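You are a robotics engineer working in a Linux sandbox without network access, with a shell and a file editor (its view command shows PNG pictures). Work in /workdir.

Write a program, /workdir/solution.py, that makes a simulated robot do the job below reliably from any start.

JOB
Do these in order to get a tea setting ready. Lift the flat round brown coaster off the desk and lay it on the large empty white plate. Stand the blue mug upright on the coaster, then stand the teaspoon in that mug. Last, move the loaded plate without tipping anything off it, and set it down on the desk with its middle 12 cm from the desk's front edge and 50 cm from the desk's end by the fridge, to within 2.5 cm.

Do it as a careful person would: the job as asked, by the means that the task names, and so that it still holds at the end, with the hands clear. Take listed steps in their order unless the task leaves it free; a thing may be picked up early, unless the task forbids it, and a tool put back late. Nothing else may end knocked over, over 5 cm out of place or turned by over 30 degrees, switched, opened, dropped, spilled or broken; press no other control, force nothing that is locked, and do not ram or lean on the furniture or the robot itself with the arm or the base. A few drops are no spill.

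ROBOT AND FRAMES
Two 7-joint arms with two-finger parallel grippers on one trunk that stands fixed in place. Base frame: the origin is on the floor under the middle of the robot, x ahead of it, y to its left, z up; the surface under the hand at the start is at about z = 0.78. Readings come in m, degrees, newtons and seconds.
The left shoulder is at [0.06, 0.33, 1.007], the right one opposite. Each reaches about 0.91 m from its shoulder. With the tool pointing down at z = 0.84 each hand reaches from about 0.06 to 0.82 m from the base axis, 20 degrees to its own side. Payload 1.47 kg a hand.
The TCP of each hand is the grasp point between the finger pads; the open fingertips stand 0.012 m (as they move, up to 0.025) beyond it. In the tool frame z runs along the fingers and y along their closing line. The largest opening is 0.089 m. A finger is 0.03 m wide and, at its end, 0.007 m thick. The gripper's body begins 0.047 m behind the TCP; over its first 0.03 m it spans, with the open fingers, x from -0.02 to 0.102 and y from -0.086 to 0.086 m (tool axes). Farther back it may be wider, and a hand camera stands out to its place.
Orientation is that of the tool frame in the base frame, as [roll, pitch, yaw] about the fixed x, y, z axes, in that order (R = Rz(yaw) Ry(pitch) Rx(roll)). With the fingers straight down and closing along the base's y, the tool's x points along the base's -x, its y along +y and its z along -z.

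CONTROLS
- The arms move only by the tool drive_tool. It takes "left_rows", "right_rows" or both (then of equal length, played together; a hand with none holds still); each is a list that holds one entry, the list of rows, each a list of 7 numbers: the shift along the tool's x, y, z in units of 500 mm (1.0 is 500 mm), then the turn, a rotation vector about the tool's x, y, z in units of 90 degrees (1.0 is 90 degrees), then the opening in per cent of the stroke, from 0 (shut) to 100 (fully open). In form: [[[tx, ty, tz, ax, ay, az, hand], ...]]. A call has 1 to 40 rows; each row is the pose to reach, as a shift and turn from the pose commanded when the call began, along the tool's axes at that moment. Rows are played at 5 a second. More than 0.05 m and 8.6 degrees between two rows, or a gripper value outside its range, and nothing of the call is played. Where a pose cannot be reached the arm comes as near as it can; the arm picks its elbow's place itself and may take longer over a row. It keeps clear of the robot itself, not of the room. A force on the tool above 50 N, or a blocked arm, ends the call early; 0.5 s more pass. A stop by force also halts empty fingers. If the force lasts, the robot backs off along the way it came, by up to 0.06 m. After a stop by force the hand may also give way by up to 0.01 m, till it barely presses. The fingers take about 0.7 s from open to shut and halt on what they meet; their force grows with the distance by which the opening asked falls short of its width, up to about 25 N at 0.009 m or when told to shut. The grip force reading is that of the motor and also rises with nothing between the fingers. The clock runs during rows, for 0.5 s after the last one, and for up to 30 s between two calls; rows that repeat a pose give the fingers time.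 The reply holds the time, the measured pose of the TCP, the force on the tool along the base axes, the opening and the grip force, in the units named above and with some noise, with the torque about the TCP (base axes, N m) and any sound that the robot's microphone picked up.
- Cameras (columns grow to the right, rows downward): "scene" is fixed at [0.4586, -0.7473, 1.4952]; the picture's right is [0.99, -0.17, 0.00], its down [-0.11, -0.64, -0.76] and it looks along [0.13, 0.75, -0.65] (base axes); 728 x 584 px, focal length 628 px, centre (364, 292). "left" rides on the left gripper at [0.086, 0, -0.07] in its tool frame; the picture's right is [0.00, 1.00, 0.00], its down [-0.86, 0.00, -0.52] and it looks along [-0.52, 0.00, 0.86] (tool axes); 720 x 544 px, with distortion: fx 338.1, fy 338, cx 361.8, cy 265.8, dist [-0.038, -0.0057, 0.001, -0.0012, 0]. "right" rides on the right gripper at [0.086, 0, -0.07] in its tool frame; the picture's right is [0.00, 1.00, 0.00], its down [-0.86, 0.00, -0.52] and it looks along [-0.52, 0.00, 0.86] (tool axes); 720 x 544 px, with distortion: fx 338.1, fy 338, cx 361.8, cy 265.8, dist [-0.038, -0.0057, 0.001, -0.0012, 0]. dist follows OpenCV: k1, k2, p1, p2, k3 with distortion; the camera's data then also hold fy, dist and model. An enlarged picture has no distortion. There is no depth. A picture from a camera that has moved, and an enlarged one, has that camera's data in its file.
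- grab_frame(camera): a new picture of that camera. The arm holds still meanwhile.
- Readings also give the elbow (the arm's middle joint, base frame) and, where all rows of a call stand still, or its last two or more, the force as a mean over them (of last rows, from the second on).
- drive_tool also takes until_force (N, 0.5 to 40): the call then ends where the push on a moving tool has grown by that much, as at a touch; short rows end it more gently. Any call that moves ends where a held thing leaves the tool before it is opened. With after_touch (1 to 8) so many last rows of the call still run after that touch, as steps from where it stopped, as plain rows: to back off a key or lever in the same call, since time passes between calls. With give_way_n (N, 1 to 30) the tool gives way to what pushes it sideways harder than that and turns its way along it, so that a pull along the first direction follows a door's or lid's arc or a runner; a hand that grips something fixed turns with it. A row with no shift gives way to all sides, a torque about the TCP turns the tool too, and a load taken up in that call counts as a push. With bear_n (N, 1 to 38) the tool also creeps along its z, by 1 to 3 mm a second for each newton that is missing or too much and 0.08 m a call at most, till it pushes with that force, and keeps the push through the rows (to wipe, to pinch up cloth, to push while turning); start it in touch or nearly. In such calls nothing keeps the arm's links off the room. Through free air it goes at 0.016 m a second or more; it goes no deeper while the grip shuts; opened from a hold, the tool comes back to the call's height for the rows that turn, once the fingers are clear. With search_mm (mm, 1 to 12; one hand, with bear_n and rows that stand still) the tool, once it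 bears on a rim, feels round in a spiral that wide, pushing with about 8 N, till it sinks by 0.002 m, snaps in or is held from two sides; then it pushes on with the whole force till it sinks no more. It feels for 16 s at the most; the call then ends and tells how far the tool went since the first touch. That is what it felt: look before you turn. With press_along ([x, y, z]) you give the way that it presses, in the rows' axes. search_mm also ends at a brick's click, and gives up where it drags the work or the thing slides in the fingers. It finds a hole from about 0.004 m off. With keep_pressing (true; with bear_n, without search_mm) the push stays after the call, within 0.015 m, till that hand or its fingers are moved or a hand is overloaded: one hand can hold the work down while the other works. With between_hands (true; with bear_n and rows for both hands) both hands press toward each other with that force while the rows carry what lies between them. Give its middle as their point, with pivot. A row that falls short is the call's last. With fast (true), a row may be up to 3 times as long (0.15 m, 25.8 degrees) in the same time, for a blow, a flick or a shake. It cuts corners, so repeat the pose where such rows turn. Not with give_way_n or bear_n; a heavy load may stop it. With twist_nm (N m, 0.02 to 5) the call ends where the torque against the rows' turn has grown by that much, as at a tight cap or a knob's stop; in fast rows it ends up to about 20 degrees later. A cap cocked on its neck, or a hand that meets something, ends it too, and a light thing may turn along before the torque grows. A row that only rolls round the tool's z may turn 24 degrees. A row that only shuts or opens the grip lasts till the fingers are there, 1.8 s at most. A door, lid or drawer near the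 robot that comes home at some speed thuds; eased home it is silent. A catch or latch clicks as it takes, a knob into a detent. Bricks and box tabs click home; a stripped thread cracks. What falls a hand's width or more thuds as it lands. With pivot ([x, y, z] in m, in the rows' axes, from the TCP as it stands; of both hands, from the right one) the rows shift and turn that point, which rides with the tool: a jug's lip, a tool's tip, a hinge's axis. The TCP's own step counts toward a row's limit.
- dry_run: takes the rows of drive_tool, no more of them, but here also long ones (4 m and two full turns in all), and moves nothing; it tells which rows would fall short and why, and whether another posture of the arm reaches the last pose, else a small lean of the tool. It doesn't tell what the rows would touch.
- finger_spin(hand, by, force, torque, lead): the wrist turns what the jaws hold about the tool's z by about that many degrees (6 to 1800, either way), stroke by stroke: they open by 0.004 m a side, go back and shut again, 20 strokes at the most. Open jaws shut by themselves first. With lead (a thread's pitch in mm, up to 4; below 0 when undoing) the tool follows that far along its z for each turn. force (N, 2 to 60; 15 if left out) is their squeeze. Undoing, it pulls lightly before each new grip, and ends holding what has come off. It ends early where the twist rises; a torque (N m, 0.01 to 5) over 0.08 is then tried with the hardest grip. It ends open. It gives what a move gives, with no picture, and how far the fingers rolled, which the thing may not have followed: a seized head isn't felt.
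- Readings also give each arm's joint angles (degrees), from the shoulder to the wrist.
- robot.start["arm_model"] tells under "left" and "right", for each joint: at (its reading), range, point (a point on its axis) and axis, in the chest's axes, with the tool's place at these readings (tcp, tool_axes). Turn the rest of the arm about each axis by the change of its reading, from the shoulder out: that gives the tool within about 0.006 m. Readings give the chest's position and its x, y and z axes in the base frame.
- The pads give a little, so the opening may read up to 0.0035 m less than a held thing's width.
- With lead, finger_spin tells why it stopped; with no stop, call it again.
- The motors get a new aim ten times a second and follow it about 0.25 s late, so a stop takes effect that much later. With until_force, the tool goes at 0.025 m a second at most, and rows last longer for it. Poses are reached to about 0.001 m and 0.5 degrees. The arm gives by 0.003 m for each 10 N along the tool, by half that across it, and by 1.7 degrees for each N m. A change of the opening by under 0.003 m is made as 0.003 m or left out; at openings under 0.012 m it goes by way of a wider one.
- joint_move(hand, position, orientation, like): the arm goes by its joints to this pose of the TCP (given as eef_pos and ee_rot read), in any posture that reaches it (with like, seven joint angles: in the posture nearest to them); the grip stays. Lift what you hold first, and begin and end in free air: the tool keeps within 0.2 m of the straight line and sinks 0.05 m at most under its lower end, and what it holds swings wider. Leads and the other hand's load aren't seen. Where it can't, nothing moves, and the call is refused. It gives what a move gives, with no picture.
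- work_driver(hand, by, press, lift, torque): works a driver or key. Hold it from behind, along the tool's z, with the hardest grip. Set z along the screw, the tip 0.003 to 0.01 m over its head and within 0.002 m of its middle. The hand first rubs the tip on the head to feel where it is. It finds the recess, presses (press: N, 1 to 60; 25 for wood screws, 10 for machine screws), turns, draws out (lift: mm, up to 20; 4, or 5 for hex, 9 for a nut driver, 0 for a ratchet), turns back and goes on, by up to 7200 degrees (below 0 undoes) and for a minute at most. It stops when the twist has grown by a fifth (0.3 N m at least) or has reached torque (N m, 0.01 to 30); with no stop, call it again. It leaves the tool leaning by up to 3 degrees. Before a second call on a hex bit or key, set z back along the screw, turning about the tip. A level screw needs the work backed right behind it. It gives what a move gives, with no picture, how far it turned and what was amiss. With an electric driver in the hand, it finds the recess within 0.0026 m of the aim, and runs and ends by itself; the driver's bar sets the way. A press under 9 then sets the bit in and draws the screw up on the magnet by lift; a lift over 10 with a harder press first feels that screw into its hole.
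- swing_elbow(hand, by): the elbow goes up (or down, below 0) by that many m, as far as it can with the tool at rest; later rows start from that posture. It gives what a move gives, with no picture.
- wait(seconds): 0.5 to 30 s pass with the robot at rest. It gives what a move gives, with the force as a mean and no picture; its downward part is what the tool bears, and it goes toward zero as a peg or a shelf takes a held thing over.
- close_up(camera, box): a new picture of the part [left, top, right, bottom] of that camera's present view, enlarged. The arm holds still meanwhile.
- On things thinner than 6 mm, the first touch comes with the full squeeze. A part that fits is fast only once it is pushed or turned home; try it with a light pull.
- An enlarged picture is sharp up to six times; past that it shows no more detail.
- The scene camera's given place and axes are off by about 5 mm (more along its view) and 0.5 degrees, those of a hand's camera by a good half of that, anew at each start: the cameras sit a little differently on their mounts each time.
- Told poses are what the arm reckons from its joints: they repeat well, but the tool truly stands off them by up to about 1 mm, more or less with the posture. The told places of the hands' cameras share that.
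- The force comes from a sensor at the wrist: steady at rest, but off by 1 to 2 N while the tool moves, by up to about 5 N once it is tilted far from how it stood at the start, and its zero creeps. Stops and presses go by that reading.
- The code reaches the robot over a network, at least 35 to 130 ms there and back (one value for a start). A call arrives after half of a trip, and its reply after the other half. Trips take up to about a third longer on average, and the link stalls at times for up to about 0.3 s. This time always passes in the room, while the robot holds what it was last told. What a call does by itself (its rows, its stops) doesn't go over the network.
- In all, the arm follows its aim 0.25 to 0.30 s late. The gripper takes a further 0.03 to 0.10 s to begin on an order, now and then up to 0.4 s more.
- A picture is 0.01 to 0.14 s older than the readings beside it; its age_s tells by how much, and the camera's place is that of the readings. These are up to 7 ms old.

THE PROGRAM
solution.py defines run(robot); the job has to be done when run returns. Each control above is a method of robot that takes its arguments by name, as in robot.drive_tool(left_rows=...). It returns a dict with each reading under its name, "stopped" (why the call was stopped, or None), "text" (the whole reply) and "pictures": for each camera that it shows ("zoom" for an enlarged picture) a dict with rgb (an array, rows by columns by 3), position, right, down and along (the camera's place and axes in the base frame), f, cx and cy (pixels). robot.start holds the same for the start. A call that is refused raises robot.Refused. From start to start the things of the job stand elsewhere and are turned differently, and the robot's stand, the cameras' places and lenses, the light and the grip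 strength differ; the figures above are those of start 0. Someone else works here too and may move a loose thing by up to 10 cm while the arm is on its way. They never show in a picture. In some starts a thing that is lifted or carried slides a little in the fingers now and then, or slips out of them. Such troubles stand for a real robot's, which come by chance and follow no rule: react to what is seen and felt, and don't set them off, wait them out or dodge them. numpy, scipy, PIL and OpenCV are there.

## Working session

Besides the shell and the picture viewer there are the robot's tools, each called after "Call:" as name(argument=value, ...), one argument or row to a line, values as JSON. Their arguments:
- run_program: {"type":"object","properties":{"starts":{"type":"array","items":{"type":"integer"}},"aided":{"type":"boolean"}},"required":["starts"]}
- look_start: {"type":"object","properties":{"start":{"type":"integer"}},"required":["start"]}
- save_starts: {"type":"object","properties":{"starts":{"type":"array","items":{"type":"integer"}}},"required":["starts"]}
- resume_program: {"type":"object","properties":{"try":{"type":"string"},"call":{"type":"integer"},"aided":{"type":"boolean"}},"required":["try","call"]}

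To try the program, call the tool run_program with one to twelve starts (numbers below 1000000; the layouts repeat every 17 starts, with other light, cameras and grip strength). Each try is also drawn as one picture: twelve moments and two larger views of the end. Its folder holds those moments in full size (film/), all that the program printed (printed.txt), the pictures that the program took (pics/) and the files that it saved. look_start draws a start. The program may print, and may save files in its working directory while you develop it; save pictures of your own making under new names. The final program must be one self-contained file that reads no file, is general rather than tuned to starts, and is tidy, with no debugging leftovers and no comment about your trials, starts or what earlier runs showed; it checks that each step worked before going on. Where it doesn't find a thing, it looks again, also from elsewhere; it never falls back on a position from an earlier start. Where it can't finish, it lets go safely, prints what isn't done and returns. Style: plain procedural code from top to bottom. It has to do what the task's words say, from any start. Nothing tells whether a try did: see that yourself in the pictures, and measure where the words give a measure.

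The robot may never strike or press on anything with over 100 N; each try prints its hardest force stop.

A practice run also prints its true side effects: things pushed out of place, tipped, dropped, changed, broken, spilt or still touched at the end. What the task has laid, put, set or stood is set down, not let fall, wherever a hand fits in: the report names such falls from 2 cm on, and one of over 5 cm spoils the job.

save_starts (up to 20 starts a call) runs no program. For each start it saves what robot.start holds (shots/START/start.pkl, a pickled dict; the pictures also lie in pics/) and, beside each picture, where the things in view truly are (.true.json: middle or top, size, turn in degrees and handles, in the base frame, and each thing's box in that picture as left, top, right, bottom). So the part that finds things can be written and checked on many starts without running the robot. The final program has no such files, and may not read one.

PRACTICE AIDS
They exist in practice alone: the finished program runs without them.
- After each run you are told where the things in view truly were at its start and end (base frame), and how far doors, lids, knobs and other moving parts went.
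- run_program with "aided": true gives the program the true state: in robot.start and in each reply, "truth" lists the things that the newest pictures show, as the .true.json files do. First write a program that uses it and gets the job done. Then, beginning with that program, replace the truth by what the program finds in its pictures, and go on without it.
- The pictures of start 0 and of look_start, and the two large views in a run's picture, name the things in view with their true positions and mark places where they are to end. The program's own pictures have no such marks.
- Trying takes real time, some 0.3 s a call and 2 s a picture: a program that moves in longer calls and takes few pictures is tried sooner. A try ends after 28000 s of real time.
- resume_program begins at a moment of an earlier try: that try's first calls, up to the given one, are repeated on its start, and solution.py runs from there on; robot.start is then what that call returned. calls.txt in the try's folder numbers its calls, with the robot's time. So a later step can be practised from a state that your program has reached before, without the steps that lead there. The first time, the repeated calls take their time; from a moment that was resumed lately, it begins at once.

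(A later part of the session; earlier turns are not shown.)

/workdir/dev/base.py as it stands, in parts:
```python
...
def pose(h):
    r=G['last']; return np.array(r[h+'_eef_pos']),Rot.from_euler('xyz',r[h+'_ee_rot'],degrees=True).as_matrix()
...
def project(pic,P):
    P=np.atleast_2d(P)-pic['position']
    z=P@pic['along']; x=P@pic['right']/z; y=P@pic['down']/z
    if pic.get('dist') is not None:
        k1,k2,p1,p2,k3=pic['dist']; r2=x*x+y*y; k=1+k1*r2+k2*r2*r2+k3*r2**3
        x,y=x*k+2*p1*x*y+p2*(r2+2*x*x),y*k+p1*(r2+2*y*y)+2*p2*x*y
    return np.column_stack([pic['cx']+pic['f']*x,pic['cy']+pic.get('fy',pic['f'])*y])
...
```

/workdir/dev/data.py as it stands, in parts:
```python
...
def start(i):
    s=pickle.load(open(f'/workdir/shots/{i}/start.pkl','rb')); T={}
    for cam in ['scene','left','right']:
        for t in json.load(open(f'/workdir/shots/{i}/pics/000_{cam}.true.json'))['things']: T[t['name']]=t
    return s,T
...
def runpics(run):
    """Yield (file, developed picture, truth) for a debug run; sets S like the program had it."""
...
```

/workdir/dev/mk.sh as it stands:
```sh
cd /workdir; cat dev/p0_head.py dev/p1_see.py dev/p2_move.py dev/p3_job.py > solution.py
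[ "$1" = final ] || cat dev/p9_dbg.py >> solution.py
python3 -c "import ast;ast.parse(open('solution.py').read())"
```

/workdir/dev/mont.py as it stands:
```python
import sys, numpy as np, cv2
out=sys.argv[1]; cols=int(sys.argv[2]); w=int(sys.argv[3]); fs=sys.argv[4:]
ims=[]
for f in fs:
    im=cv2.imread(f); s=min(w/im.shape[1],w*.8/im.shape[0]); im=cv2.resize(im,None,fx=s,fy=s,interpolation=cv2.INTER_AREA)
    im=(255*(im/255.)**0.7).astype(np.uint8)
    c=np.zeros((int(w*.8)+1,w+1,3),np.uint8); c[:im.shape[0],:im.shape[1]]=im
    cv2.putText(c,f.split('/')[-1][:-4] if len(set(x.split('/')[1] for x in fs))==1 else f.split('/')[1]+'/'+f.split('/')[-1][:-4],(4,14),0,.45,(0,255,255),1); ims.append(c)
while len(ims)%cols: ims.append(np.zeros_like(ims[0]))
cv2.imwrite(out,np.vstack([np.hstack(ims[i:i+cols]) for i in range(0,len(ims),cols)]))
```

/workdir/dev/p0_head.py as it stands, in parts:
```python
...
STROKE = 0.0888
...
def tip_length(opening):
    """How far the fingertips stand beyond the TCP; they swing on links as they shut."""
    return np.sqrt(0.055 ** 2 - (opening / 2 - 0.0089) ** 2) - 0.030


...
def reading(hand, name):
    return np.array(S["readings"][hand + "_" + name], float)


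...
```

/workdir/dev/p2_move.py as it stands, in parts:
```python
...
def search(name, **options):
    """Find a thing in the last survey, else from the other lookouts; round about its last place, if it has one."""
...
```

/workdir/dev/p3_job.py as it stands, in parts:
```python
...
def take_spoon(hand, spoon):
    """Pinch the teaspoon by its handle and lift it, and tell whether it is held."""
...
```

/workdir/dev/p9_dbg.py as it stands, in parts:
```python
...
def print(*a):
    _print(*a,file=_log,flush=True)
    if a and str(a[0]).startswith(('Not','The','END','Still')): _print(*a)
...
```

View /workdir/dev/m.png

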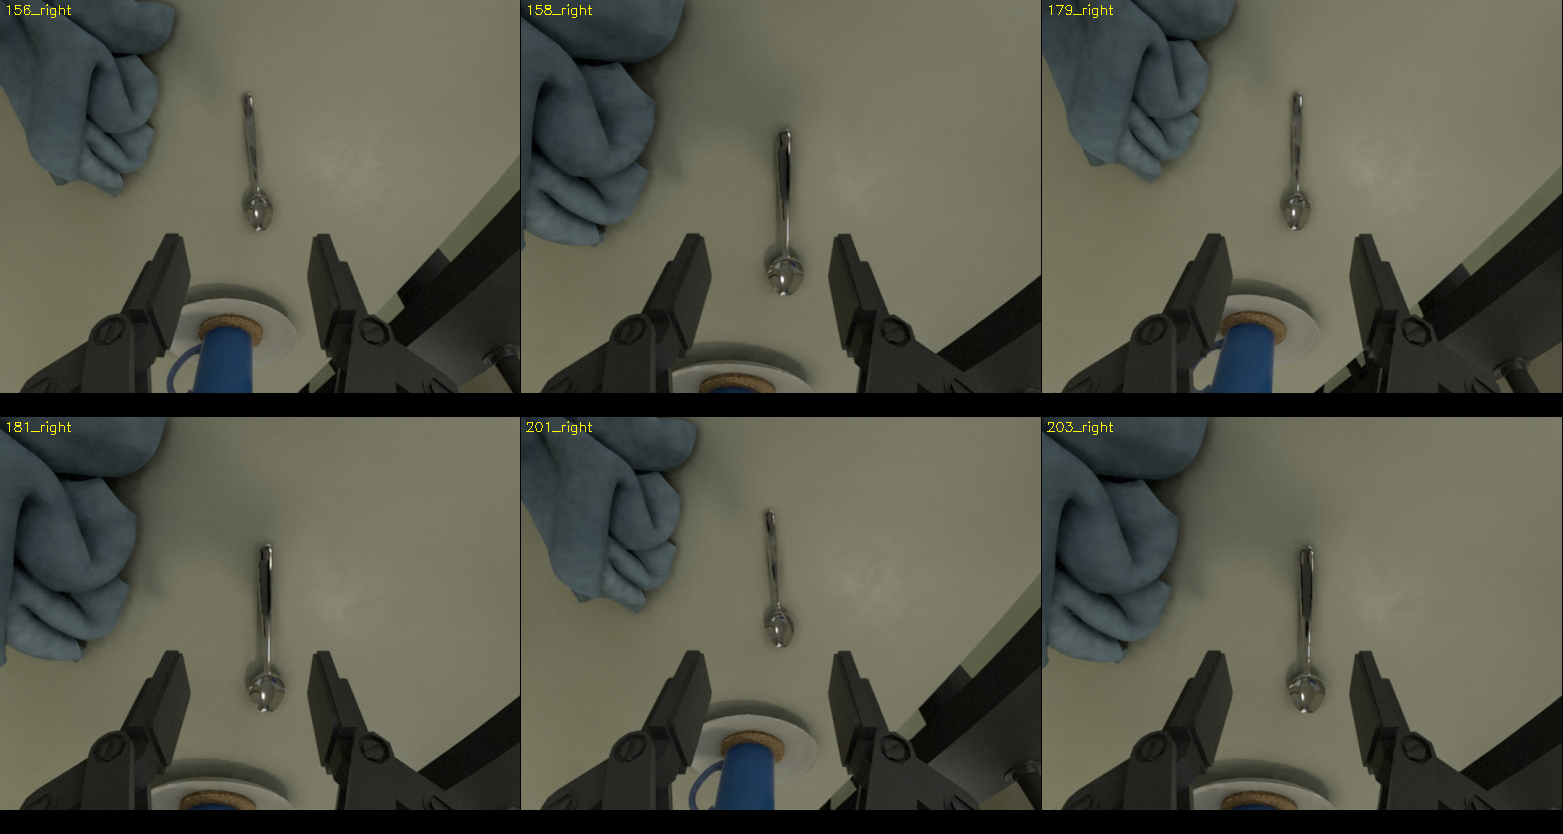

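```bash
cd /workdir && cat dev/lg.sh; grep -n "take_spoon\|T teaspoon\|TXT\|STOP" runs/050_start5014/log.txt | sed -E 's/ q\[[^]]*\]//g' | cut -c1-210 | sed -n '/take_spoon/,$p' | head -90
```

```text
# compact log: lg.sh run [from-call] [to-call]
awk -v a=${2:-0} -v b=${3:-99999} '/^#/{n=substr($1,2)+0} n>=a&&n<=b' /workdir/runs/$1/log.txt | grep -v "search:\|handle_bearing\|park:\|swing:" | sed 's/<[a-z_]*:[0-9]*//; s/ q\[[^]]*\]//g; s/stopped in row/row/; s/the force on the tool changed by as much.*/touch/' | cut -c1-${W:-190}
123:#83 t111 travel:596<take_spoon:1132 r p[0.5961 -0.2983 0.9301] F[0.0 0.1 0.5] o0.0595 
124:   see teaspoon at hand take_spoon:1136<stand_spoon:1291 r #84 [0.600 -0.279] 0.96 err [9 6] yaw -1
125:#85 t116 take_spoon:1140<stand_spoon:1291 r p[0.6092 -0.3018 0.8545] F[0.0 0.4 0.5] o0.0592 
126:   see teaspoon at hand take_spoon:1136<stand_spoon:1291 r #86 [0.599 -0.276] 0.85 err [8 9] yaw -1
127:#87 t118 take_spoon:1140<stand_spoon:1291 r p[0.6084 -0.2990 0.8171] F[0.4 0.1 0.2] o0.0452 
128:#88 t120 grip:537<take_spoon:1142 r p[0.6084 -0.2990 0.8171] F[0.2 0.4 0.4] o0.0205 
129:#89 t121 feel_down:547<take_spoon:1143 r p[0.6088 -0.2991 0.8159] F[0.3 -0.1 0.6] o0.0205 STOP stopped in row 3 (right hand): the force on the tool changed by as much as was asked; the commanded pose now l
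130:      T teaspoon [0.589, -0.286, 0.787] 113.0 tilt 13 [0.777, 0.798]
150:#103 t145 travel:596<take_spoon:1132 r p[0.5977 -0.2981 0.9297] F[0.2 0.1 0.5] o0.0600 
151:   see teaspoon at hand take_spoon:1136<stand_spoon:1291 r #104 [0.597 -0.278] 0.98 err [8 8] yaw -1
152:#105 t150 take_spoon:1140<stand_spoon:1291 r p[0.6065 -0.3012 0.8550] F[0.3 0.1 0.4] o0.0600 
153:   see teaspoon at hand take_spoon:1136<stand_spoon:1291 r #106 [0.598 -0.278] 0.88 err [9 8] yaw -1
154:#107 t153 take_spoon:1140<stand_spoon:1291 r p[0.6071 -0.3009 0.8164] F[0.4 0.5 0.2] o0.0452 
155:#108 t154 grip:537<take_spoon:1142 r p[0.6072 -0.3011 0.8165] F[0.2 0.4 0.0] o0.0200 
156:#109 t156 feel_down:547<take_spoon:1143 r p[0.6075 -0.3011 0.8157] F[0.3 0.4 0.6] o0.0200 STOP stopped in row 3 (right hand): the force on the tool changed by as much as was asked; the commanded pose now l
176:#123 t179 travel:596<take_spoon:1132 r p[0.5977 -0.2984 0.9297] F[0.4 0.6 -0.2] o0.0600 
177:   see teaspoon at hand take_spoon:1136<stand_spoon:1291 r #124 [0.599 -0.279] 0.97 err [10 7] yaw -1
178:#125 t184 take_spoon:1140<stand_spoon:1291 r p[0.6078 -0.3022 0.8549] F[-0.1 -0.2 0.0] o0.0600 
179:   see teaspoon at hand take_spoon:1136<stand_spoon:1291 r #126 [0.598 -0.277] 0.87 err [9 9] yaw -1
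180:#127 t187 take_spoon:1140<stand_spoon:1291 r p[0.6071 -0.3002 0.8168] F[0.0 0.4 0.0] o0.0452 
181:#128 t188 grip:537<take_spoon:1142 r p[0.6071 -0.3001 0.8168] F[0.0 0.3 0.2] o0.0200 
182:#129 t189 feel_down:547<take_spoon:1143 r p[0.6071 -0.3002 0.8159] F[-0.2 0.3 0.3] o0.0200 STOP stopped in row 3 (right hand): the force on the tool changed by as much as was asked; the commanded pose now l
205:#145 t222 feel_down:547<lift_spoon_off:1237 r p[0.6099 -0.3269 0.8051] F[-0.1 0.2 0.4] o0.0300 STOP stopped in row 16 (right hand): the force on the tool changed by as much as was asked; the commanded pose 
206:      T teaspoon [0.593, -0.285, 0.79] 108.0 tilt 87 [0.77, 0.811]
208:      T teaspoon [0.597, -0.304, 0.809] 108.0 tilt 86 [0.788, 0.83]
210:      T teaspoon [0.57, -0.29, 0.787] 95.0 tilt 13 [0.777, 0.798]
211:#148 t228 lift_spoon_off:1243<clear_spoon:1253 r p[0.5336 -0.3271 0.8267] F[0.1 0.5 0.1] o0.0000 STOP stopped in row 11 (right hand): the held thing left the tool; the commanded pose is now the measured one
231:#162 t251 travel:596<take_spoon:1132 r p[0.5715 -0.3048 0.9300] F[-0.2 0.0 0.1] o0.0600 
232:   see teaspoon at hand take_spoon:1136<stand_spoon:1291 r #163 [0.580 -0.285] 0.97 err [10 5] yaw -1
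233:#164 t256 take_spoon:1140<stand_spoon:1291 r p[0.5820 -0.3103 0.8549] F[-0.4 0.2 0.0] o0.0600 
234:   see teaspoon at hand take_spoon:1136<stand_spoon:1291 r #165 [0.581 -0.285] 0.86 err [11 5] yaw -1
235:#166 t259 take_spoon:1140<stand_spoon:1291 r p[0.5827 -0.3097 0.8169] F[0.0 0.5 -0.3] o0.0452 
236:#167 t260 grip:537<take_spoon:1142 r p[0.5826 -0.3097 0.8169] F[-0.1 0.6 -0.1] o0.0200 
237:#168 t262 feel_down:547<take_spoon:1143 r p[0.5829 -0.3097 0.8159] F[0.0 0.0 0.4] o0.0200 STOP stopped in row 3 (right hand): the force on the tool changed by as much as was asked; the commanded pose now l
257:#182 t284 travel:596<take_spoon:1132 r p[0.5707 -0.3060 0.9298] F[-0.2 0.5 -0.2] o0.0600 
258:   see teaspoon at hand take_spoon:1136<stand_spoon:1291 r #183 [0.581 -0.285] 0.96 err [11 5] yaw -1
259:#184 t289 take_spoon:1140<stand_spoon:1291 r p[0.5821 -0.3092 0.8552] F[-0.2 0.5 0.0] o0.0600 
260:   see teaspoon at hand take_spoon:1136<stand_spoon:1291 r #185 [0.581 -0.284] 0.86 err [11 6] yaw -1
261:#186 t291 take_spoon:1140<stand_spoon:1291 r p[0.5828 -0.3094 0.8169] F[-0.5 0.5 0.1] o0.0452 
262:#187 t293 grip:537<take_spoon:1142 r p[0.5828 -0.3094 0.8169] F[-0.3 0.4 0.3] o0.0200 
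263:#188 t294 feel_down:547<take_spoon:1143 r p[0.5831 -0.3092 0.8158] F[-0.4 0.4 0.4] o0.0200 STOP stopped in row 3 (right hand): the force on the tool changed by as much as was asked; the commanded pose now l
283:#202 t318 travel:596<take_spoon:1132 r p[0.5709 -0.3046 0.9295] F[0.0 0.5 0.0] o0.0600 
284:   see teaspoon at hand take_spoon:1136<stand_spoon:1291 r #203 [0.581 -0.285] 0.96 err [11 5] yaw -1
285:#204 t322 take_spoon:1140<stand_spoon:1291 r p[0.5825 -0.3100 0.8541] F[-0.5 0.0 -0.3] o0.0600 
286:   see teaspoon at hand take_spoon:1136<stand_spoon:1291 r #205 [0.581 -0.285] 0.85 err [11 5] yaw -1
287:#206 t325 take_spoon:1140<stand_spoon:1291 r p[0.5831 -0.3094 0.8164] F[-0.1 0.3 -0.2] o0.0452 
288:#207 t327 grip:537<take_spoon:1142 r p[0.5831 -0.3094 0.8164] F[0.0 0.5 0.0] o0.0200 
289:#208 t328 feel_down:547<take_spoon:1143 r p[0.5833 -0.3095 0.8158] F[-0.2 0.4 0.2] o0.0200 STOP stopped in row 3 (right hand): the force on the tool changed by as much as was asked; the commanded pose now l
312:#224 t361 feel_down:547<lift_spoon_off:1237 r p[0.5745 -0.3360 0.8051] F[-0.2 0.5 0.3] o0.0300 STOP stopped in row 16 (right hand): the force on the tool changed by as much as was asked; the commanded pose 
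313:      T teaspoon [0.571, -0.29, 0.79] 90.0 tilt 87 [0.77, 0.811]
315:      T teaspoon [0.572, -0.31, 0.81] 90.0 tilt 86 [0.789, 0.831]
317:      T teaspoon [0.579, -0.313, 0.787] 77.0 tilt 13 [0.777, 0.798]
318:#227 t366 lift_spoon_off:1243<clear_spoon:1253 r p[0.5231 -0.3435 0.8266] F[0.0 -0.1 -0.8] o0.0000 STOP stopped in row 7 (right hand): the held thing left the tool; the commanded pose is now the measured on
338:#241 t390 travel:596<take_spoon:1132 r p[0.5730 -0.3269 0.9297] F[0.0 0.1 -0.4] o0.0600 
339:   see teaspoon at hand take_spoon:1136<stand_spoon:1291 r #242 [0.591 -0.311] 0.95 err [12 2] yaw -1
340:#243 t395 take_spoon:1140<stand_spoon:1291 r p[0.5851 -0.3349 0.8552] F[-0.3 0.3 -0.5] o0.0600 
341:   see teaspoon at hand take_spoon:1136<stand_spoon:1291 r #244 [0.591 -0.311] 0.83 err [12 2] yaw -1
342:#245 t398 take_spoon:1140<stand_spoon:1291 r p[0.5851 -0.3352 0.8168] F[0.1 0.3 0.2] o0.0452 
343:#246 t399 grip:537<take_spoon:1142 r p[0.5851 -0.3352 0.8168] F[0.1 0.2 0.2] o0.0200 
344:#247 t400 feel_down:547<take_spoon:1143 r p[0.5853 -0.3351 0.8159] F[-0.2 0.0 0.2] o0.0200 STOP stopped in row 3 (right hand): the force on the tool changed by as much as was asked; the commanded pose now l
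364:#261 t426 travel:596<take_spoon:1132 r p[0.5732 -0.3281 0.9301] F[0.1 0.4 -0.4] o0.0600 
365:   see teaspoon at hand take_spoon:1136<stand_spoon:1291 r #262 [0.591 -0.311] 0.95 err [12 2] yaw -1
366:#263 t430 take_spoon:1140<stand_spoon:1291 r p[0.5846 -0.3352 0.8550] F[0.4 0.4 -0.3] o0.0600 
367:   see teaspoon at hand take_spoon:1136<stand_spoon:1291 r #264 [0.591 -0.312] 0.83 err [12 1] yaw -1
368:#265 t433 take_spoon:1140<stand_spoon:1291 r p[0.5857 -0.3364 0.8167] F[-0.1 0.3 -0.4] o0.0452 
369:#266 t435 grip:537<take_spoon:1142 r p[0.5847 -0.3360 0.8169] F[0.3 0.2 -0.2] o0.0200 
370:#267 t436 feel_down:547<take_spoon:1143 r p[0.5850 -0.3360 0.8159] F[0.3 0.1 -0.1] o0.0200 STOP stopped in row 3 (right hand): the force on the tool changed by as much as was asked; the commanded pose now l
390:#281 t459 travel:596<take_spoon:1132 r p[0.5730 -0.3274 0.9300] F[-0.1 0.0 0.1] o0.0600 
391:   see teaspoon at hand take_spoon:1136<stand_spoon:1291 r #282 [0.590 -0.312] 0.96 err [11 1] yaw -1
392:#283 t464 take_spoon:1140<stand_spoon:1291 r p[0.5834 -0.3364 0.8550] F[0.7 0.0 0.2] o0.0600 
393:   see teaspoon at hand take_spoon:1136<stand_spoon:1291 r #284 [0.591 -0.311] 0.85 err [12 2] yaw -1
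394:#285 t467 take_spoon:1140<stand_spoon:1291 r p[0.5854 -0.3357 0.8167] F[0.0 0.1 0.0] o0.0452 
395:#286 t468 grip:537<take_spoon:1142 r p[0.5855 -0.3357 0.8165] F[0.0 0.2 -0.2] o0.0200 
396:#287 t470 feel_down:547<take_spoon:1143 r p[0.5859 -0.3357 0.8162] F[0.2 0.1 0.7] o0.0200 STOP stopped in row 3 (right hand): the force on the tool changed by as much as was asked; the commanded pose now l
420:      T teaspoon [0.579, -0.313, 0.787] 78.0 tilt 7 [0.778, 0.796]
421:#304 t505 feel_down:547<slide:762 r p[0.5766 -0.3518 0.8120] F[-0.3 -0.1 0.2] o0.0000 STOP stopped in row 13 (right hand): the force on the tool changed by as much as was asked; the commanded pose now 
422:      T teaspoon [0.571, -0.308, 0.787] 74.0 tilt 13 [0.777, 0.798]
442:#318 t535 travel:596<take_spoon:1132 r p[0.5621 -0.3223 0.9297] F[0.5 0.0 -0.5] o0.0600 
443:   see teaspoon at hand take_spoon:1136<stand_spoon:1291 r #319 [0.583 -0.306] 0.96 err [12 2] yaw 0
444:#320 t540 take_spoon:1140<stand_spoon:1291 r p[0.5756 -0.3300 0.8551] F[0.2 0.1 -0.3] o0.0600 
445:   see teaspoon at hand take_spoon:1136<stand_spoon:1291 r #321 [0.583 -0.307] 0.84 err [12 1] yaw -2
446:#322 t543 take_spoon:1140<stand_spoon:1291 r p[0.5760 -0.3306 0.8166] F[0.1 -0.3 -0.8] o0.0452 
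447:#323 t545 grip:537<take_spoon:1142 r p[0.5761 -0.3305 0.8167] F[0.2 -0.2 -0.6] o0.0200 
448:#324 t546 feel_down:547<take_spoon:1143 r p[0.5762 -0.3305 0.8160] F[0.4 0.0 -0.2] o0.0200 STOP stopped in row 3 (right hand): the force on the tool changed by as much as was asked; the commanded pose now l
468:#338 t570 travel:596<take_spoon:1132 r p[0.5622 -0.3236 0.9298] F[-0.1 0.0 -0.3] o0.0600 
469:   see teaspoon at hand take_spoon:1136<stand_spoon:1291 r #339 [0.582 -0.307] 0.95 err [11 1] yaw 0
470:#340 t574 take_spoon:1140<stand_spoon:1291 r p[0.5755 -0.3312 0.8552] F[0.3 -0.2 -0.1] o0.0600 
471:   see teaspoon at hand take_spoon:1136<stand_spoon:1291 r #341 [0.583 -0.307] 0.85 err [12 1] yaw -2
472:#342 t577 take_spoon:1140<stand_spoon:1291 r p[0.5753 -0.3306 0.8174] F[0.5 -0.1 0.1] o0.0452 
473:#343 t579 grip:537<take_spoon:1142 r p[0.5753 -0.3306 0.8174] F[0.5 0.2 0.0] o0.0200 
```

```bash
cd /workdir && cat dev/data.py; cat runs/050_start5014/pics/000_right.json | head -c 900; echo; python3 - <<'E'
import re,glob,numpy as np
out=[]
for f in sorted(glob.glob('runs/0[2-5]*/log.txt')):
    yaw=None; v=[]
    for l in open(f):
        m=re.search(r'T teaspoon \[.*\] (-?[\d.]+) tilt',l)
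        if m: yaw=float(m.group(1))
        m=re.search(r'see teaspoon.* take_spoon.* r #\d+ \[.*\] [\d.]+ err \[(-?\d+) (-?\d+)\]',l)
        if m:
            e=np.array([float(m.group(1)),float(m.group(2))])
            if yaw is None:
                import pickle
                d=pickle.load(open(f.replace('log.txt','dbg.pkl'),'rb')); yaw=[p for p in d['pics'] if 'teaspoon' in p['truth']][0]['truth']['teaspoon']['yaw']
            a=np.radians(yaw); v.append((e@[np.cos(a),np.sin(a)], e@[-np.sin(a),np.cos(a)]))
    if v: out.append((f.split('/')[1],*np.median(v,0)))
a=np.array([o[1:] for o in out]); print(len(a),a.mean(0),a.std(0)); 
print(sorted([(round(o[2],1),o[0]) for o in out],key=lambda x:-abs(x[0]))[:15])
E
W=170 sh dev/lg.sh 050_start5014 1 82 | grep -v "^#.*grip" | head -90
```

```text
import pickle,json,glob,os,numpy as np,cv2
def start(i):
    s=pickle.load(open(f'/workdir/shots/{i}/start.pkl','rb')); T={}
    for cam in ['scene','left','right']:
        for t in json.load(open(f'/workdir/shots/{i}/pics/000_{cam}.true.json'))['things']: T[t['name']]=t
    return s,T
def hd(a): return np.array([np.cos(np.radians(a)),np.sin(np.radians(a)),0.0])
def mug_axis(t): return np.array(t['centre'])-0.019*hd(t['yaw'])
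def loadpic(f):
    j=json.load(open(f[:-4]+'.json')); p={k:np.array(v) if isinstance(v,list) else v for k,v in j.items()}
    p['rgb']=cv2.imread(f)[:,:,::-1].copy(); return p
def runpics(run):
    """Yield (file, developed picture, truth) for a debug run; sets S like the program had it."""
    d=pickle.load(open(f'/workdir/runs/{run}/dbg.pkl','rb'))
    S.clear(); S.update(d['S']); S['last']={'plate':np.array(d['pics'][-1]['truth']['side plate']['centre'])}
    files=sorted(f for f in glob.glob(f'/workdir/runs/{run}/pics/*.png') if not os.path.basename(f).startswith('000'))
    recs=[p for p in d['pics'] if p['n']>0]
    for f,r in zip(files,recs):
        def get(f=f,r=r):
            S['readings']=r['readings']; pic=dict(r['pic']); pic['rgb']=cv2.imread(f)[:,:,::-1].copy()
            return develop(pic,r['camera'])
        yield os.path.basename(f)[:-4],r['n'],get,r['truth']
{"position": [0.2838, -0.1325, 1.1978], "right": [0.0012, 1.0, -0.0001], "down": [0.8557, -0.001, 0.5174], "along": [0.5174, -0.0008, -0.8557], "f": 338.1, "cx": 361.8, "cy": 265.8, "fy": 338.0, "dist": [-0.038, -0.0057, 0.001, -0.0012, 0], "model": "radial", "age_s": 0.047}
101 [-1.72546594  0.1808003 ] [2.84383931 2.5940199 ]
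[(np.float64(-11.3), '050_start5014'), (np.float64(-6.1), '047_start523'), (np.float64(5.3), '028_start235'), (np.float64(5.1), '026_start235'), (np.float64(4.6), '047_start522'), (np.float64(-4.5), '024_start245'), (np.float64(4.4), '027_start235'), (np.float64(4.3), '046_start505'), (np.float64(-4.1), '031_start302'), (np.float64(-4.1), '031_start305'), (np.float64(-3.9), '022_start101'), (np.float64(3.9), '023_start219'), (np.float64(3.9), '034_start1012'), (np.float64(-3.7), '031_start308'), (np.float64(-3.7), '034_start2421')]
   goal [0.4640 0.1150] yaw -0.0 err [4 -5]
#12 t19 travel:596 l p[0.4288 0.3979 0.9329] F[-0.4 0.6 0.1] o0.0248 r p[0.4289 0.2647 0.9327] F[0.3 0.3 0.3] o0.0248 
   see coaster locate:818 lr #14 [0.425 0.334] 1.00 err [-2 1]
#15 t24 settle_pair:832 l p[0.4246 0.4002 0.8527] F[-0.7 0.7 0.2] o0.0248 r p[0.4250 0.2679 0.8532] F[0.3 0.6 0.3] o0.0248 
   see coaster locate:818 lr #17 [0.426 0.335] 1.00 err [-1 2]
#18 t26 settle_pair:832 l p[0.4258 0.4012 0.8242] F[-0.4 0.4 0.2] o0.0248 r p[0.4262 0.2684 0.8241] F[0.4 0.3 0.3] o0.0248 
#19 t28 feel_down:547 l p[0.4261 0.4009 0.8105] F[-0.6 0.7 1.1] o0.0248 STOP row 7 (left hand): touch
#20 t30 feel_down:547 r p[0.4261 0.2684 0.8108] F[0.3 0.1 0.3] o0.0248 STOP row 7 (right hand): touch
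   see coaster locate:818 lr #22 [0.426 0.335] 0.99 err [-1 2]
      T coaster [0.428, 0.335, 0.783] -41.0 tilt 0 [0.78, 0.787]
#23 t33 squeeze_coaster:886 l p[0.4272 0.3845 0.8116] F[0.1 6.0 -0.1] o0.0255 r p[0.4272 0.2860 0.8107] F[-0.4 -5.2 2.4] o0.0255 
      T coaster [0.428, 0.334, 0.817] -41.0 tilt 2 [0.812, 0.822]
#24 t35 carry_coaster:901 l p[0.4268 0.3837 0.8463] F[0.3 6.1 0.1] o0.0255 r p[0.4270 0.2855 0.8439] F[-0.2 -4.9 -0.1] o0.0260 
      T coaster [0.545, -0.005, 0.818] -41.0 tilt 1 [0.814, 0.822]
#25 t41 carry_coaster:910 l p[0.5441 0.0447 0.8466] F[-0.2 5.2 0.1] o0.0255 r p[0.5444 -0.0542 0.8455] F[-0.1 -3.9 0.1] o0.0255 
   see plate carry_coaster:912 lr #27 [0.542 -0.012] 0.64 err [-2 1]
      T coaster [0.544, -0.012, 0.818] -41.0 tilt 1 [0.813, 0.822]
#28 t42 carry_coaster:910 l p[0.5430 0.0376 0.8460] F[-0.2 6.0 -0.3] o0.0255 r p[0.5438 -0.0611 0.8444] F[-0.1 -4.6 0.0] o0.0255 
   see plate carry_coaster:912 lr #30 [0.543 -0.011] 0.63 err [-1 2]
      T coaster [0.544, -0.012, 0.79] -40.0 tilt 1 [0.786, 0.794]
#31 t45 lower_coaster:895 l p[0.5424 0.0381 0.8181] F[-0.7 1.8 0.3] o0.0248 r p[0.5441 -0.0618 0.8168] F[0.2 -0.5 0.1] o0.0253 STOP row 12 (right hand): touch
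   see plate carry_coaster:915 lr #33 [0.541 -0.011] 0.64 err [-3 2]
#34 t47 lay_coaster:943 l p[0.5422 0.0496 0.8219] F[-0.3 0.3 0.1] o0.0248 r p[0.5436 -0.0732 0.8216] F[0.1 0.8 0.0] o0.0248 
#35 t50 rise:570 l p[0.5423 0.0493 1.0303] F[-0.6 0.5 0.1] o0.0248 r p[0.5437 -0.0726 1.0303] F[0.6 1.0 0.1] o0.0248 
   see coaster stand_mug:1097 lrs #41 [0.544 -0.004] 1.00 err [-0 8]
   choose choose_mug_hold ('left', -23.94031192555148, 20, -1, 0.0)
   choose choose_mug_hold ('left', -23.94031192555148, 20, -1, 0.0)
#43 t61 travel:596 l p[0.6358 0.0747 0.9831] F[0.0 1.7 0.0] o0.0365 
   see mug take_mug:1004 l #44 [0.738 0.017] 0.80 err [-2 -2]
   choose choose_mug_hold ('left', -24.786419212898885, 20, -1, 0.0)
#45 t63 take_mug:1014 l p[0.7211 -0.0111 0.9233] F[0.2 0.7 0.2] o0.0365 
   see mug take_mug:1004 l #46 [0.739 0.016] 0.80 err [-1 -3]
#47 t65 take_mug:1016 l p[0.7217 -0.0116 0.9058] F[0.0 1.2 0.1] o0.0365 
   see mug take_mug:1004 l #48 [0.739 0.016] 0.80 err [-0 -3]
#49 t67 take_mug:1016 l p[0.7215 -0.0126 0.8735] F[0.2 0.7 0.2] o0.0365 
   see mug take_mug:1019 lr #51 [0.738 0.015] 0.70 err [-1 -4]
      T mug [0.75, 0.025, 0.862] 16.0 tilt 1 [0.814, 0.909]
#53 t72 take_mug:1024 l p[0.7149 -0.0094 0.9081] F[-0.3 0.8 -3.1] o0.0100 
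   choose choose_mug_turn -9.83090454446858
   see plate carry_mug:1038 r #54 [0.542 -0.000] 0.86 err [-2 13]
      T mug [0.728, 0.022, 0.873] 15.0 tilt 0 [0.825, 0.92]
#55 t73 carry_mug:1051 l p[0.6928 -0.0115 0.9193] F[0.0 0.7 -2.7] o0.0100 
   see mug carry_mug:1053 l #56 [0.707 0.012] 0.73 err [-3 -5]
   see plate drift:675 r #57 [0.541 0.001] 0.86 err [-3 14]
      T mug [0.681, 0.014, 0.872] 12.0 tilt 5 [0.819, 0.926]
#58 t74 carry_mug:1051 l p[0.6412 -0.0165 0.9191] F[0.1 0.7 -3.1] o0.0088 
   see mug carry_mug:1053 l #59 [0.657 0.008] 0.59 err [-5 -2]
   see plate drift:675 r #60 [0.541 0.001] 0.86 err [-3 14]
      T mug [0.564, -0.003, 0.872] 6.0 tilt 5 [0.819, 0.926]
#61 t77 carry_mug:1051 l p[0.5212 -0.0288 0.9194] F[-0.3 0.5 -3.2] o0.0088 
   see mug carry_mug:1053 l #62 [0.539 -0.008] 0.64 err [-6 -3]
   see plate drift:675 r #63 [0.541 -0.002] 0.70 err [-3 11]
      T mug [0.565, -0.002, 0.843] 6.0 tilt 5 [0.79, 0.897]
#64 t80 feel_down:547 l p[0.5218 -0.0285 0.8900] F[-0.2 0.7 -1.3] o0.0088 STOP row 15 (left hand): touch
      T mug [0.565, -0.006, 0.84] 1.0 tilt 0 [0.792, 0.887]
#66 t84 rise:570 l p[0.5220 -0.0286 1.0308] F[-0.1 0.7 -0.4] o0.0355 
   see mug find_standing_mug:1071 lrs #71 [0.547 0.004] 0.71 err [1 10]
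#73 t94 travel:596 r p[0.5115 -0.0270 1.0304] F[0.4 0.2 0.3] o0.0887 
   see plate inspect_setting:1080 r #74 [0.537 -0.009] 0.79 err [-7 4]
   see mug inspect_setting:1080 r #74 [0.542 -0.002] 0.81 err [-4 4]
   choose streak_in_mug 0.08697087974213669
#78 t98 travel:596 r p[0.5116 -0.0269 1.0304] F[0.3 -0.1 0.2] o0.0887 
   see plate inspect_setting:1080 r #79 [0.537 -0.008] 0.77 err [-7 5]
   see mug inspect_setting:1080 r #79 [0.542 -0.003] 0.81 err [-4 3]
   choose streak_in_mug 0.08609299329577112
```

```bash
cd /workdir && cat > solution.py <<'E'
def run(robot):
    print([l for l in robot.start["text"].split("\n") if "stop" in l])
    print(robot.wait(seconds=0.5)["text"][:900])
E
python3 - <<'E'
L=[l.split() for l in open('runs/049_start5014/calls.txt')]
s=''
for a,b in zip(L,L[1:]):
    c={'drive_tool':'d','grab_frame':'g','joint_move':'J'}[b[3]]
    s+= ('\n%s:J '%b[0] if c=='J' else 'g ' if c=='g' else 'd%.1f '%(float(b[1])-float(a[1])))
print(s)
E
```

```text
d1.0 g 
4:J 
5:J d1.0 g g g 
10:J 
11:J d2.5 g g d4.9 g g d2.3 d1.9 d1.9 g g d2.5 d1.1 d2.2 d5.9 g g d1.3 g g d3.0 g g d1.6 d2.7 
37:J 
38:J d2.4 g g g 
43:J d1.4 g d2.5 g d1.2 d1.6 
50:J d1.4 g g g 
55:J d1.3 g d2.2 g d1.6 g d2.4 g g d1.7 d2.3 g d1.0 g g d1.5 g g d2.2 g g d1.7 d1.7 d2.3 
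80:J d1.4 g g g 
85:J d0.9 g d2.6 g 
90:J d1.6 
92:J d1.2 g d2.5 g d1.6 g d2.4 g g d1.6 d2.0 g d1.0 g g d1.0 g g d1.2 g g d3.8 d1.4 d1.9 
117:J d2.1 g g g 
122:J d0.9 g d1.8 g 
127:J d1.6 g d1.8 g 
132:J d1.8 g d4.8 g d2.8 d1.4 d1.1 d1.4 d2.6 
142:J d1.6 g g g 
147:J d1.0 g d1.8 g 
152:J d1.8 g d4.8 g d2.8 d1.3 d1.2 d1.4 d2.6 
162:J d1.3 g g g 
167:J d1.7 g d1.7 g 
172:J d1.8 g d4.8 g d2.8 d1.5 d1.2 d1.4 d2.6 
182:J d1.6 g g g 
187:J d1.0 g d1.8 g 
192:J d1.7 d5.2 d3.7 d1.5 d1.6 d1.4 d2.4 
200:J d1.6 g g g 
205:J d1.8 g d1.8 g 
210:J d1.8 g d4.8 g d2.8 d1.5 d1.2 d1.4 d2.6 
220:J d1.6 g g g 
225:J d1.8 g d1.8 g 
230:J d1.8 g d4.8 g d2.8 d1.3 d1.2 d1.4 d2.6 
240:J d1.6 g g g 
245:J d1.8 g d1.8 g 
250:J d1.8 g d4.8 g d2.8 d1.3 d1.2 d1.3 d2.6 
260:J d1.4 g g g 
265:J d1.8 g d1.8 g 
270:J d1.8 d1.8 d5.4 d3.1 d8.2 d2.6 
277:J d1.5 g g g 
282:J d1.0 g d1.8 g 
287:J d1.8 g d4.8 g d2.8 d1.5 d1.2 d1.6 d2.6 
297:J d1.4 g g g 
302:J d1.0 g d1.8 g 
307:J d1.8 g d4.8 g d2.8 d1.5 d1.2 d1.4 d2.6 
317:J d1.4 g g g 
322:J d1.8 g d1.8 g 
327:J d1.8 g d4.7 g d2.8 d1.3 d1.2 d1.4 d2.6 
337:J d1.6 g g g 
342:J d1.7 g d1.8 g 
347:J d1.7 d1.8 d5.4 d3.1 d8.1 d2.6 
354:J d2.0 g g g 
359:J d1.8 g d1.8 g 
364:J d1.7 g d4.8 g d2.8 d1.6 d1.8 d1.4 d1.8 g d1.2 d7.3 d2.5 d1.5 d2.0 
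380:J d1.6 g g g 
385:J d1.8 g d1.8 g 
390:J d1.8 d5.1 d3.8 d0.9 d2.1 d3.4 d2.4 d1.4 d2.6 
400:J d1.3 g g g 
405:J d1.0 g d1.8 g 
410:J d1.7 g d4.8 g d2.8 d1.4 d1.8 d1.4 d1.9 d1.4 d2.5 
422:J d1.3 g g g 
427:J d1.7 g d1.8 g 
432:J d1.8 g d4.8 g d2.8 d1.3 d1.9 d1.4 d1.7 g d1.6 d1.4 d3.9 d2.4 d2.1 g d6.4 d1.2 d2.4 d1.2 d1.6 
454:J d1.4 g g g 
```

Call:
resume_program(
  try="049_start5014",
  call=120,
  aided=true,
)

```text
start 5014: the program ran to its end; ended at 141 s after 1 calls; force stops 0; side effects: none; picture: runs/051_start5014/film.png
truly, at the start (base frame, m): coaster middle [0.427, 0.333, 0.783], turned -41.0 degrees; side plate middle [0.544, -0.013, 0.79], turned 99.0 degrees; mug middle [0.758, 0.024, 0.827], turned 15.0 degrees; teaspoon middle [0.591, -0.285, 0.787], turned 113.0 degrees; desk top fridge end top [0.69, 0.21, 0.78], turned -90.0 degrees
truly, at the end (base frame, m): coaster middle [0.542, -0.01, 0.789], turned -42.0 degrees; side plate middle [0.544, -0.013, 0.79], turned 99.0 degrees; mug middle [0.562, 0.001, 0.84], turned 14.0 degrees; teaspoon middle [0.591, -0.285, 0.787], turned 113.0 degrees; desk top fridge end top [0.69, 0.21, 0.78], turned -90.0 degrees; green rag middle [0.453, 0.509, 0.787], its own corners [[0.347, 0.581, 0.783], [0.349, 0.566, 0.79], [0.526, 0.6, 0.79], [0.525, 0.603, 0.783]], 53% lying open; lid middle [0.73, -0.55, 0.978], turned -82.0 degrees; plum drink bottle middle [0.73, -0.55, 0.881], turned -82.0 degrees
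truly, parts that move: wide desk drawer slides from 0 (shut) to 340 (open) mm: 0 at the start, 0 to 0 on the way, 0 at the end; chair seat turns from 0 (shut) to 360 (open) degrees: 0 at the start, 0 to 0 on the way, 0 at the end; top desk drawer slides from 0 (shut) to 340 (open) mm: 0 at the start, 0 to 0 on the way, 0 at the end
[]
time_s: 141.4
left_eef_pos: [0.4205, 0.38, 1.12]
left_ee_rot: [157.0, -37.5, 14.4]
left_ft_force: [-0.5, 1.0, 0.0]
left_mean force: [-0.38, 1.21, 0.07]
left_wrist_torque: [-0.12, -0.06, -0.07]
left_opening: 0.0885
left_grip_force: 0.0
left_joint angles: [-19.7, -49.0, -1.4, 146.6, 33.2, 52.5, -27.9]
left_elbow: [-0.1162, 0.2682, 1.2391]
right_eef_pos: [0.4196, -0.3801, 1.1204]
right_ee_rot: [-157.0, -37.6, -14.7]
right_ft_force: [0.4, 0.0, 0.5]
right_mean force: [0.37, 0.02, 0.26]
right_wrist_torque: [-0.01, 0.08, 0.01]
right_opening: 0.0887
right_grip_force: 0.0
right_joint angles: [-19.8, -49.3, -1.3, 146.8, 33.2, 52.5, -27.7]
right_elbow: [-0.1169, -0.2679, 1.238]
chest position: [0.0001, 0.0, 1.0069]
chest axes: [[1.0, 0.0, 0.0], [0.0, 1.0, 0.0], [0.0, 0.0, 1.0]]
```

```bash
cd /workdir && cat > solution.py <<'E'
def run(robot):
    keep = ("right_eef", "right_ee_rot", "right_ft", "right_wrist", "right_open", "stop")
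    print([l for l in robot.start["text"].split("\n") if l.startswith(keep)], robot.start.get("stopped"))
    print([(t["name"], t["centre"], t["yaw"], t["tilt"], t["foot_top_z"]) for t in robot.grab_frame(camera="right")["truth"] if t["name"] in ("teaspoon", "side plate")])
    r = robot.drive_tool(right_rows=[[[0, 0, 0, 0, 0, 0, 0]] * 3])
    print([l for l in r["text"].split("\n") if l.startswith(keep)], r["stopped"])
    robot.grab_frame(camera="right")
E
```

```text
(no output)
```

Call:
resume_program(
  try="049_start5014",
  call=393,
  aided=true,
)

```text
start 5014: the program ran to its end; ended at 641 s after 3 calls; force stops 0; side effects: teaspoon is still touched; picture: runs/052_start5014/film.png
truly, at the start (base frame, m): coaster middle [0.427, 0.333, 0.783], turned -41.0 degrees; side plate middle [0.544, -0.013, 0.79], turned 99.0 degrees; mug middle [0.758, 0.024, 0.827], turned 15.0 degrees; teaspoon middle [0.591, -0.285, 0.787], turned 113.0 degrees; desk top fridge end top [0.69, 0.21, 0.78], turned -90.0 degrees
truly, at the end (base frame, m): coaster middle [0.542, -0.01, 0.789], turned -42.0 degrees; side plate middle [0.544, -0.013, 0.79], turned 99.0 degrees; mug middle [0.562, 0.001, 0.84], turned 14.0 degrees; teaspoon middle [0.49, -0.131, 0.788], turned -65.0 degrees; desk top fridge end top [0.69, 0.21, 0.78], turned -90.0 degrees; blue rag middle [0.743, -0.321, 0.804], its own corners [[0.734, -0.284, 0.783], [0.684, -0.386, 0.783], [0.815, -0.365, 0.786], [0.717, -0.213, 0.783]], 31% lying open; green rag middle [0.453, 0.509, 0.787], its own corners [[0.347, 0.581, 0.783], [0.349, 0.566, 0.79], [0.526, 0.6, 0.79], [0.525, 0.603, 0.783]], 53% lying open; tea bag middle [0.9, -0.366, 0.791], turned -90.0 degrees
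truly, parts that move: surface cleaner bottle trigger turns from 0 (shut) to 20 (open) degrees: -0 at the start, -0 to -0 on the way, -0 at the end
['right_eef_pos: [0.5039, -0.1584, 0.8092]', 'right_ee_rot: [-179.9, 0.1, -84.0]', 'right_ft_force: [0.0, -0.4, 0.7]', 'right_wrist_torque: [0.08, 0.02, 0.01]', 'right_opening: 0.03', "stopped in row 14 (right hand): the force on the tool changed by as much as was asked; the commanded pose now lies on the row's line, as far along as the tool got"] stopped in row 14 (right hand): the force on the tool changed by as much as was asked; the commanded pose now lies on the row's line, as far along as the tool got
[('side plate', [0.544, -0.013, 0.79], 99.0, 0, [0.78, 0.8]), ('teaspoon', [0.478, -0.136, 0.788], -53.0, 177, [0.777, 0.798])]
['right_eef_pos: [0.5066, -0.157, 0.8166]', 'right_ee_rot: [-179.7, 0.0, -83.9]', 'right_ft_force: [-0.8, -0.2, 12.0]', 'right_wrist_torque: [-0.14, 0.08, -0.01]', 'right_opening: 0.0'] None
```

```bash
cd /workdir && sh dev/mk.sh final && ls runs/052_start5014/pics && python3 dev/mont.py dev/m.png 3 520 runs/049_start5014/pics/427_right.png runs/052_start5014/pics/*_right.png
```

```text
445_right.json
445_right.png
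447_right.json
447_right.png
```

View /workdir/dev/m.png

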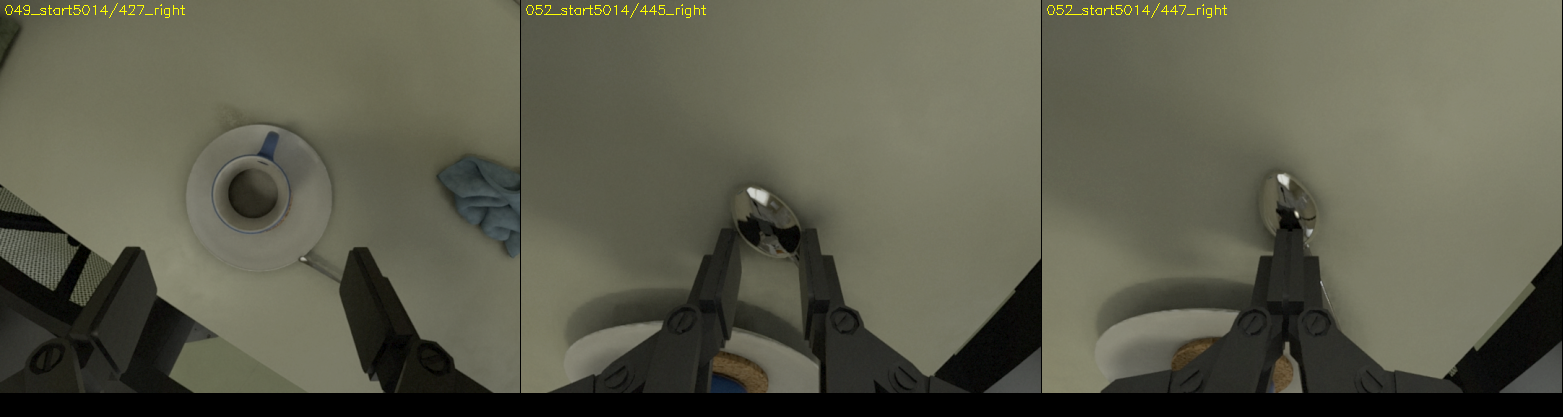

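```bash
cd /workdir && cat dev/base.py | head -20; cat > dev/c1.py <<'E'
exec(open('/workdir/dev/base.py').read())
import sys
tiles=[]
for run,want in (('050_start5014',74),('047_start512',None),('047_start523',None)):
    for name,n,get,truth in runpics(run):
        if 'right' not in name: continue
        pic=get(); o=float(reading('right','opening'))
        p,R=pose('right')
        if o>0.085 and abs(p[2]-1.03)<0.005:
            im=np.clip(pic['rgb'][:,:,::-1].astype(float)*1.7,0,255).astype(np.uint8); im=cv2.resize(im,None,fx=2.2,fy=2.2,interpolation=cv2.INTER_CUBIC)
            h=STROKE/2; t=tip_length(STROKE)
            for s in (1,-1):
                pts=np.array([(0.015,s*(h+.007),t-0.02),(0.015,s*(h+.007),t),(0.015,s*h,t),(-0.015,s*h,t),(-0.015,s*h,t-0.035)])
                px=(project(pic,p+pts@R.T)+0.5)*2.2-0.5
                cv2.polylines(im,[np.rint(px*16).astype(np.int32)],False,(0,0,255),1,cv2.LINE_AA,4)
            tiles.append(im[700:1150]); print(run,name,R.T@(pic['position']-p),pic['f'],pic['cx'],pic['cy']); break
cv2.imwrite('/workdir/dev/m.png',np.vstack(tiles))
E
python3 dev/c1.py
```

```text
import numpy as np, cv2, time
from scipy.spatial.transform import Rotation as Rot
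from PIL import Image
np.set_printoptions(precision=4, suppress=True, linewidth=160)
UP=np.array([0,0,1.0])
G={}
def unit(v):
    v=np.asarray(v,float); return v/np.linalg.norm(v)
def heading(a): return np.array([np.cos(np.radians(a)),np.sin(np.radians(a)),0.0])
def frame(z,x=None,y=None):
    z=unit(z)
    if x is not None:
        y=unit(np.cross(z,x))
    else:
        y=unit(y-z*np.dot(y,z))
    return np.column_stack([np.cross(y,z),y,z])
def begin(robot):
    G['r']=robot; G['last']=robot.start
    G['open']={h:robot.start[h+'_opening'] for h in('left','right')}
def pose(h):Traceback (most recent call last):
  File "/workdir/dev/c1.py", line 5, in <module>
    for name,n,get,truth in runpics(run):
                            ^^^^^^^
NameError: name 'runpics' is not defined
```

View /workdir/dev/m.png

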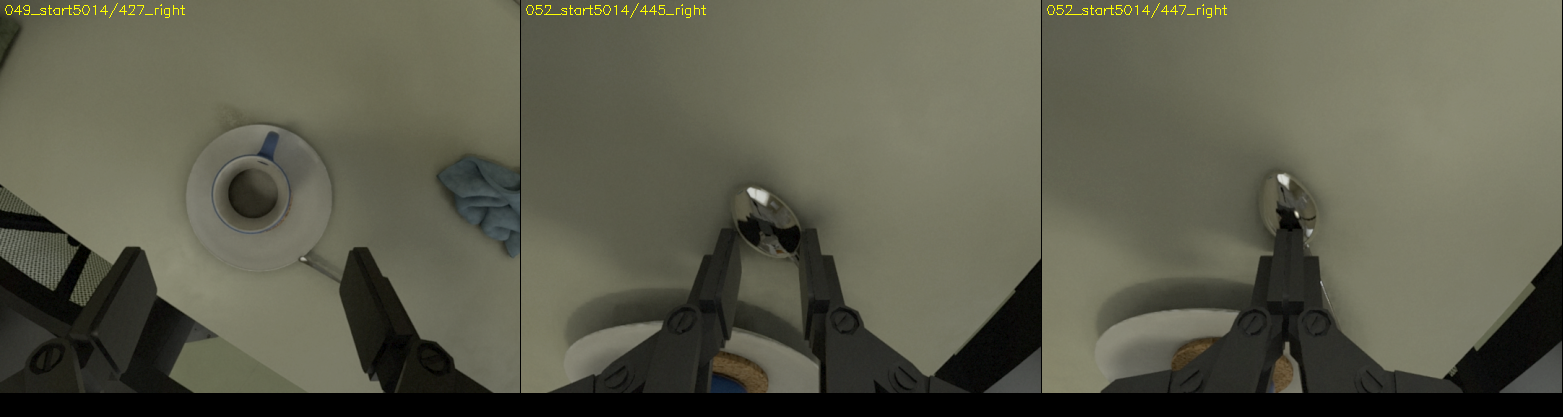

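```bash
cd /workdir && sed -i "1s#.*#exec(open('/workdir/solution.py').read()); exec(open('/workdir/dev/data.py').read())#" dev/c1.py && python3 dev/c1.py
```

```text
050_start5014 086_right [ 0.08637784  0.00070547 -0.06756109] 338.1 361.8 265.8
047_start523 084_right [ 0.08656744 -0.00023899 -0.06811197] 338.1 361.8 265.8
```

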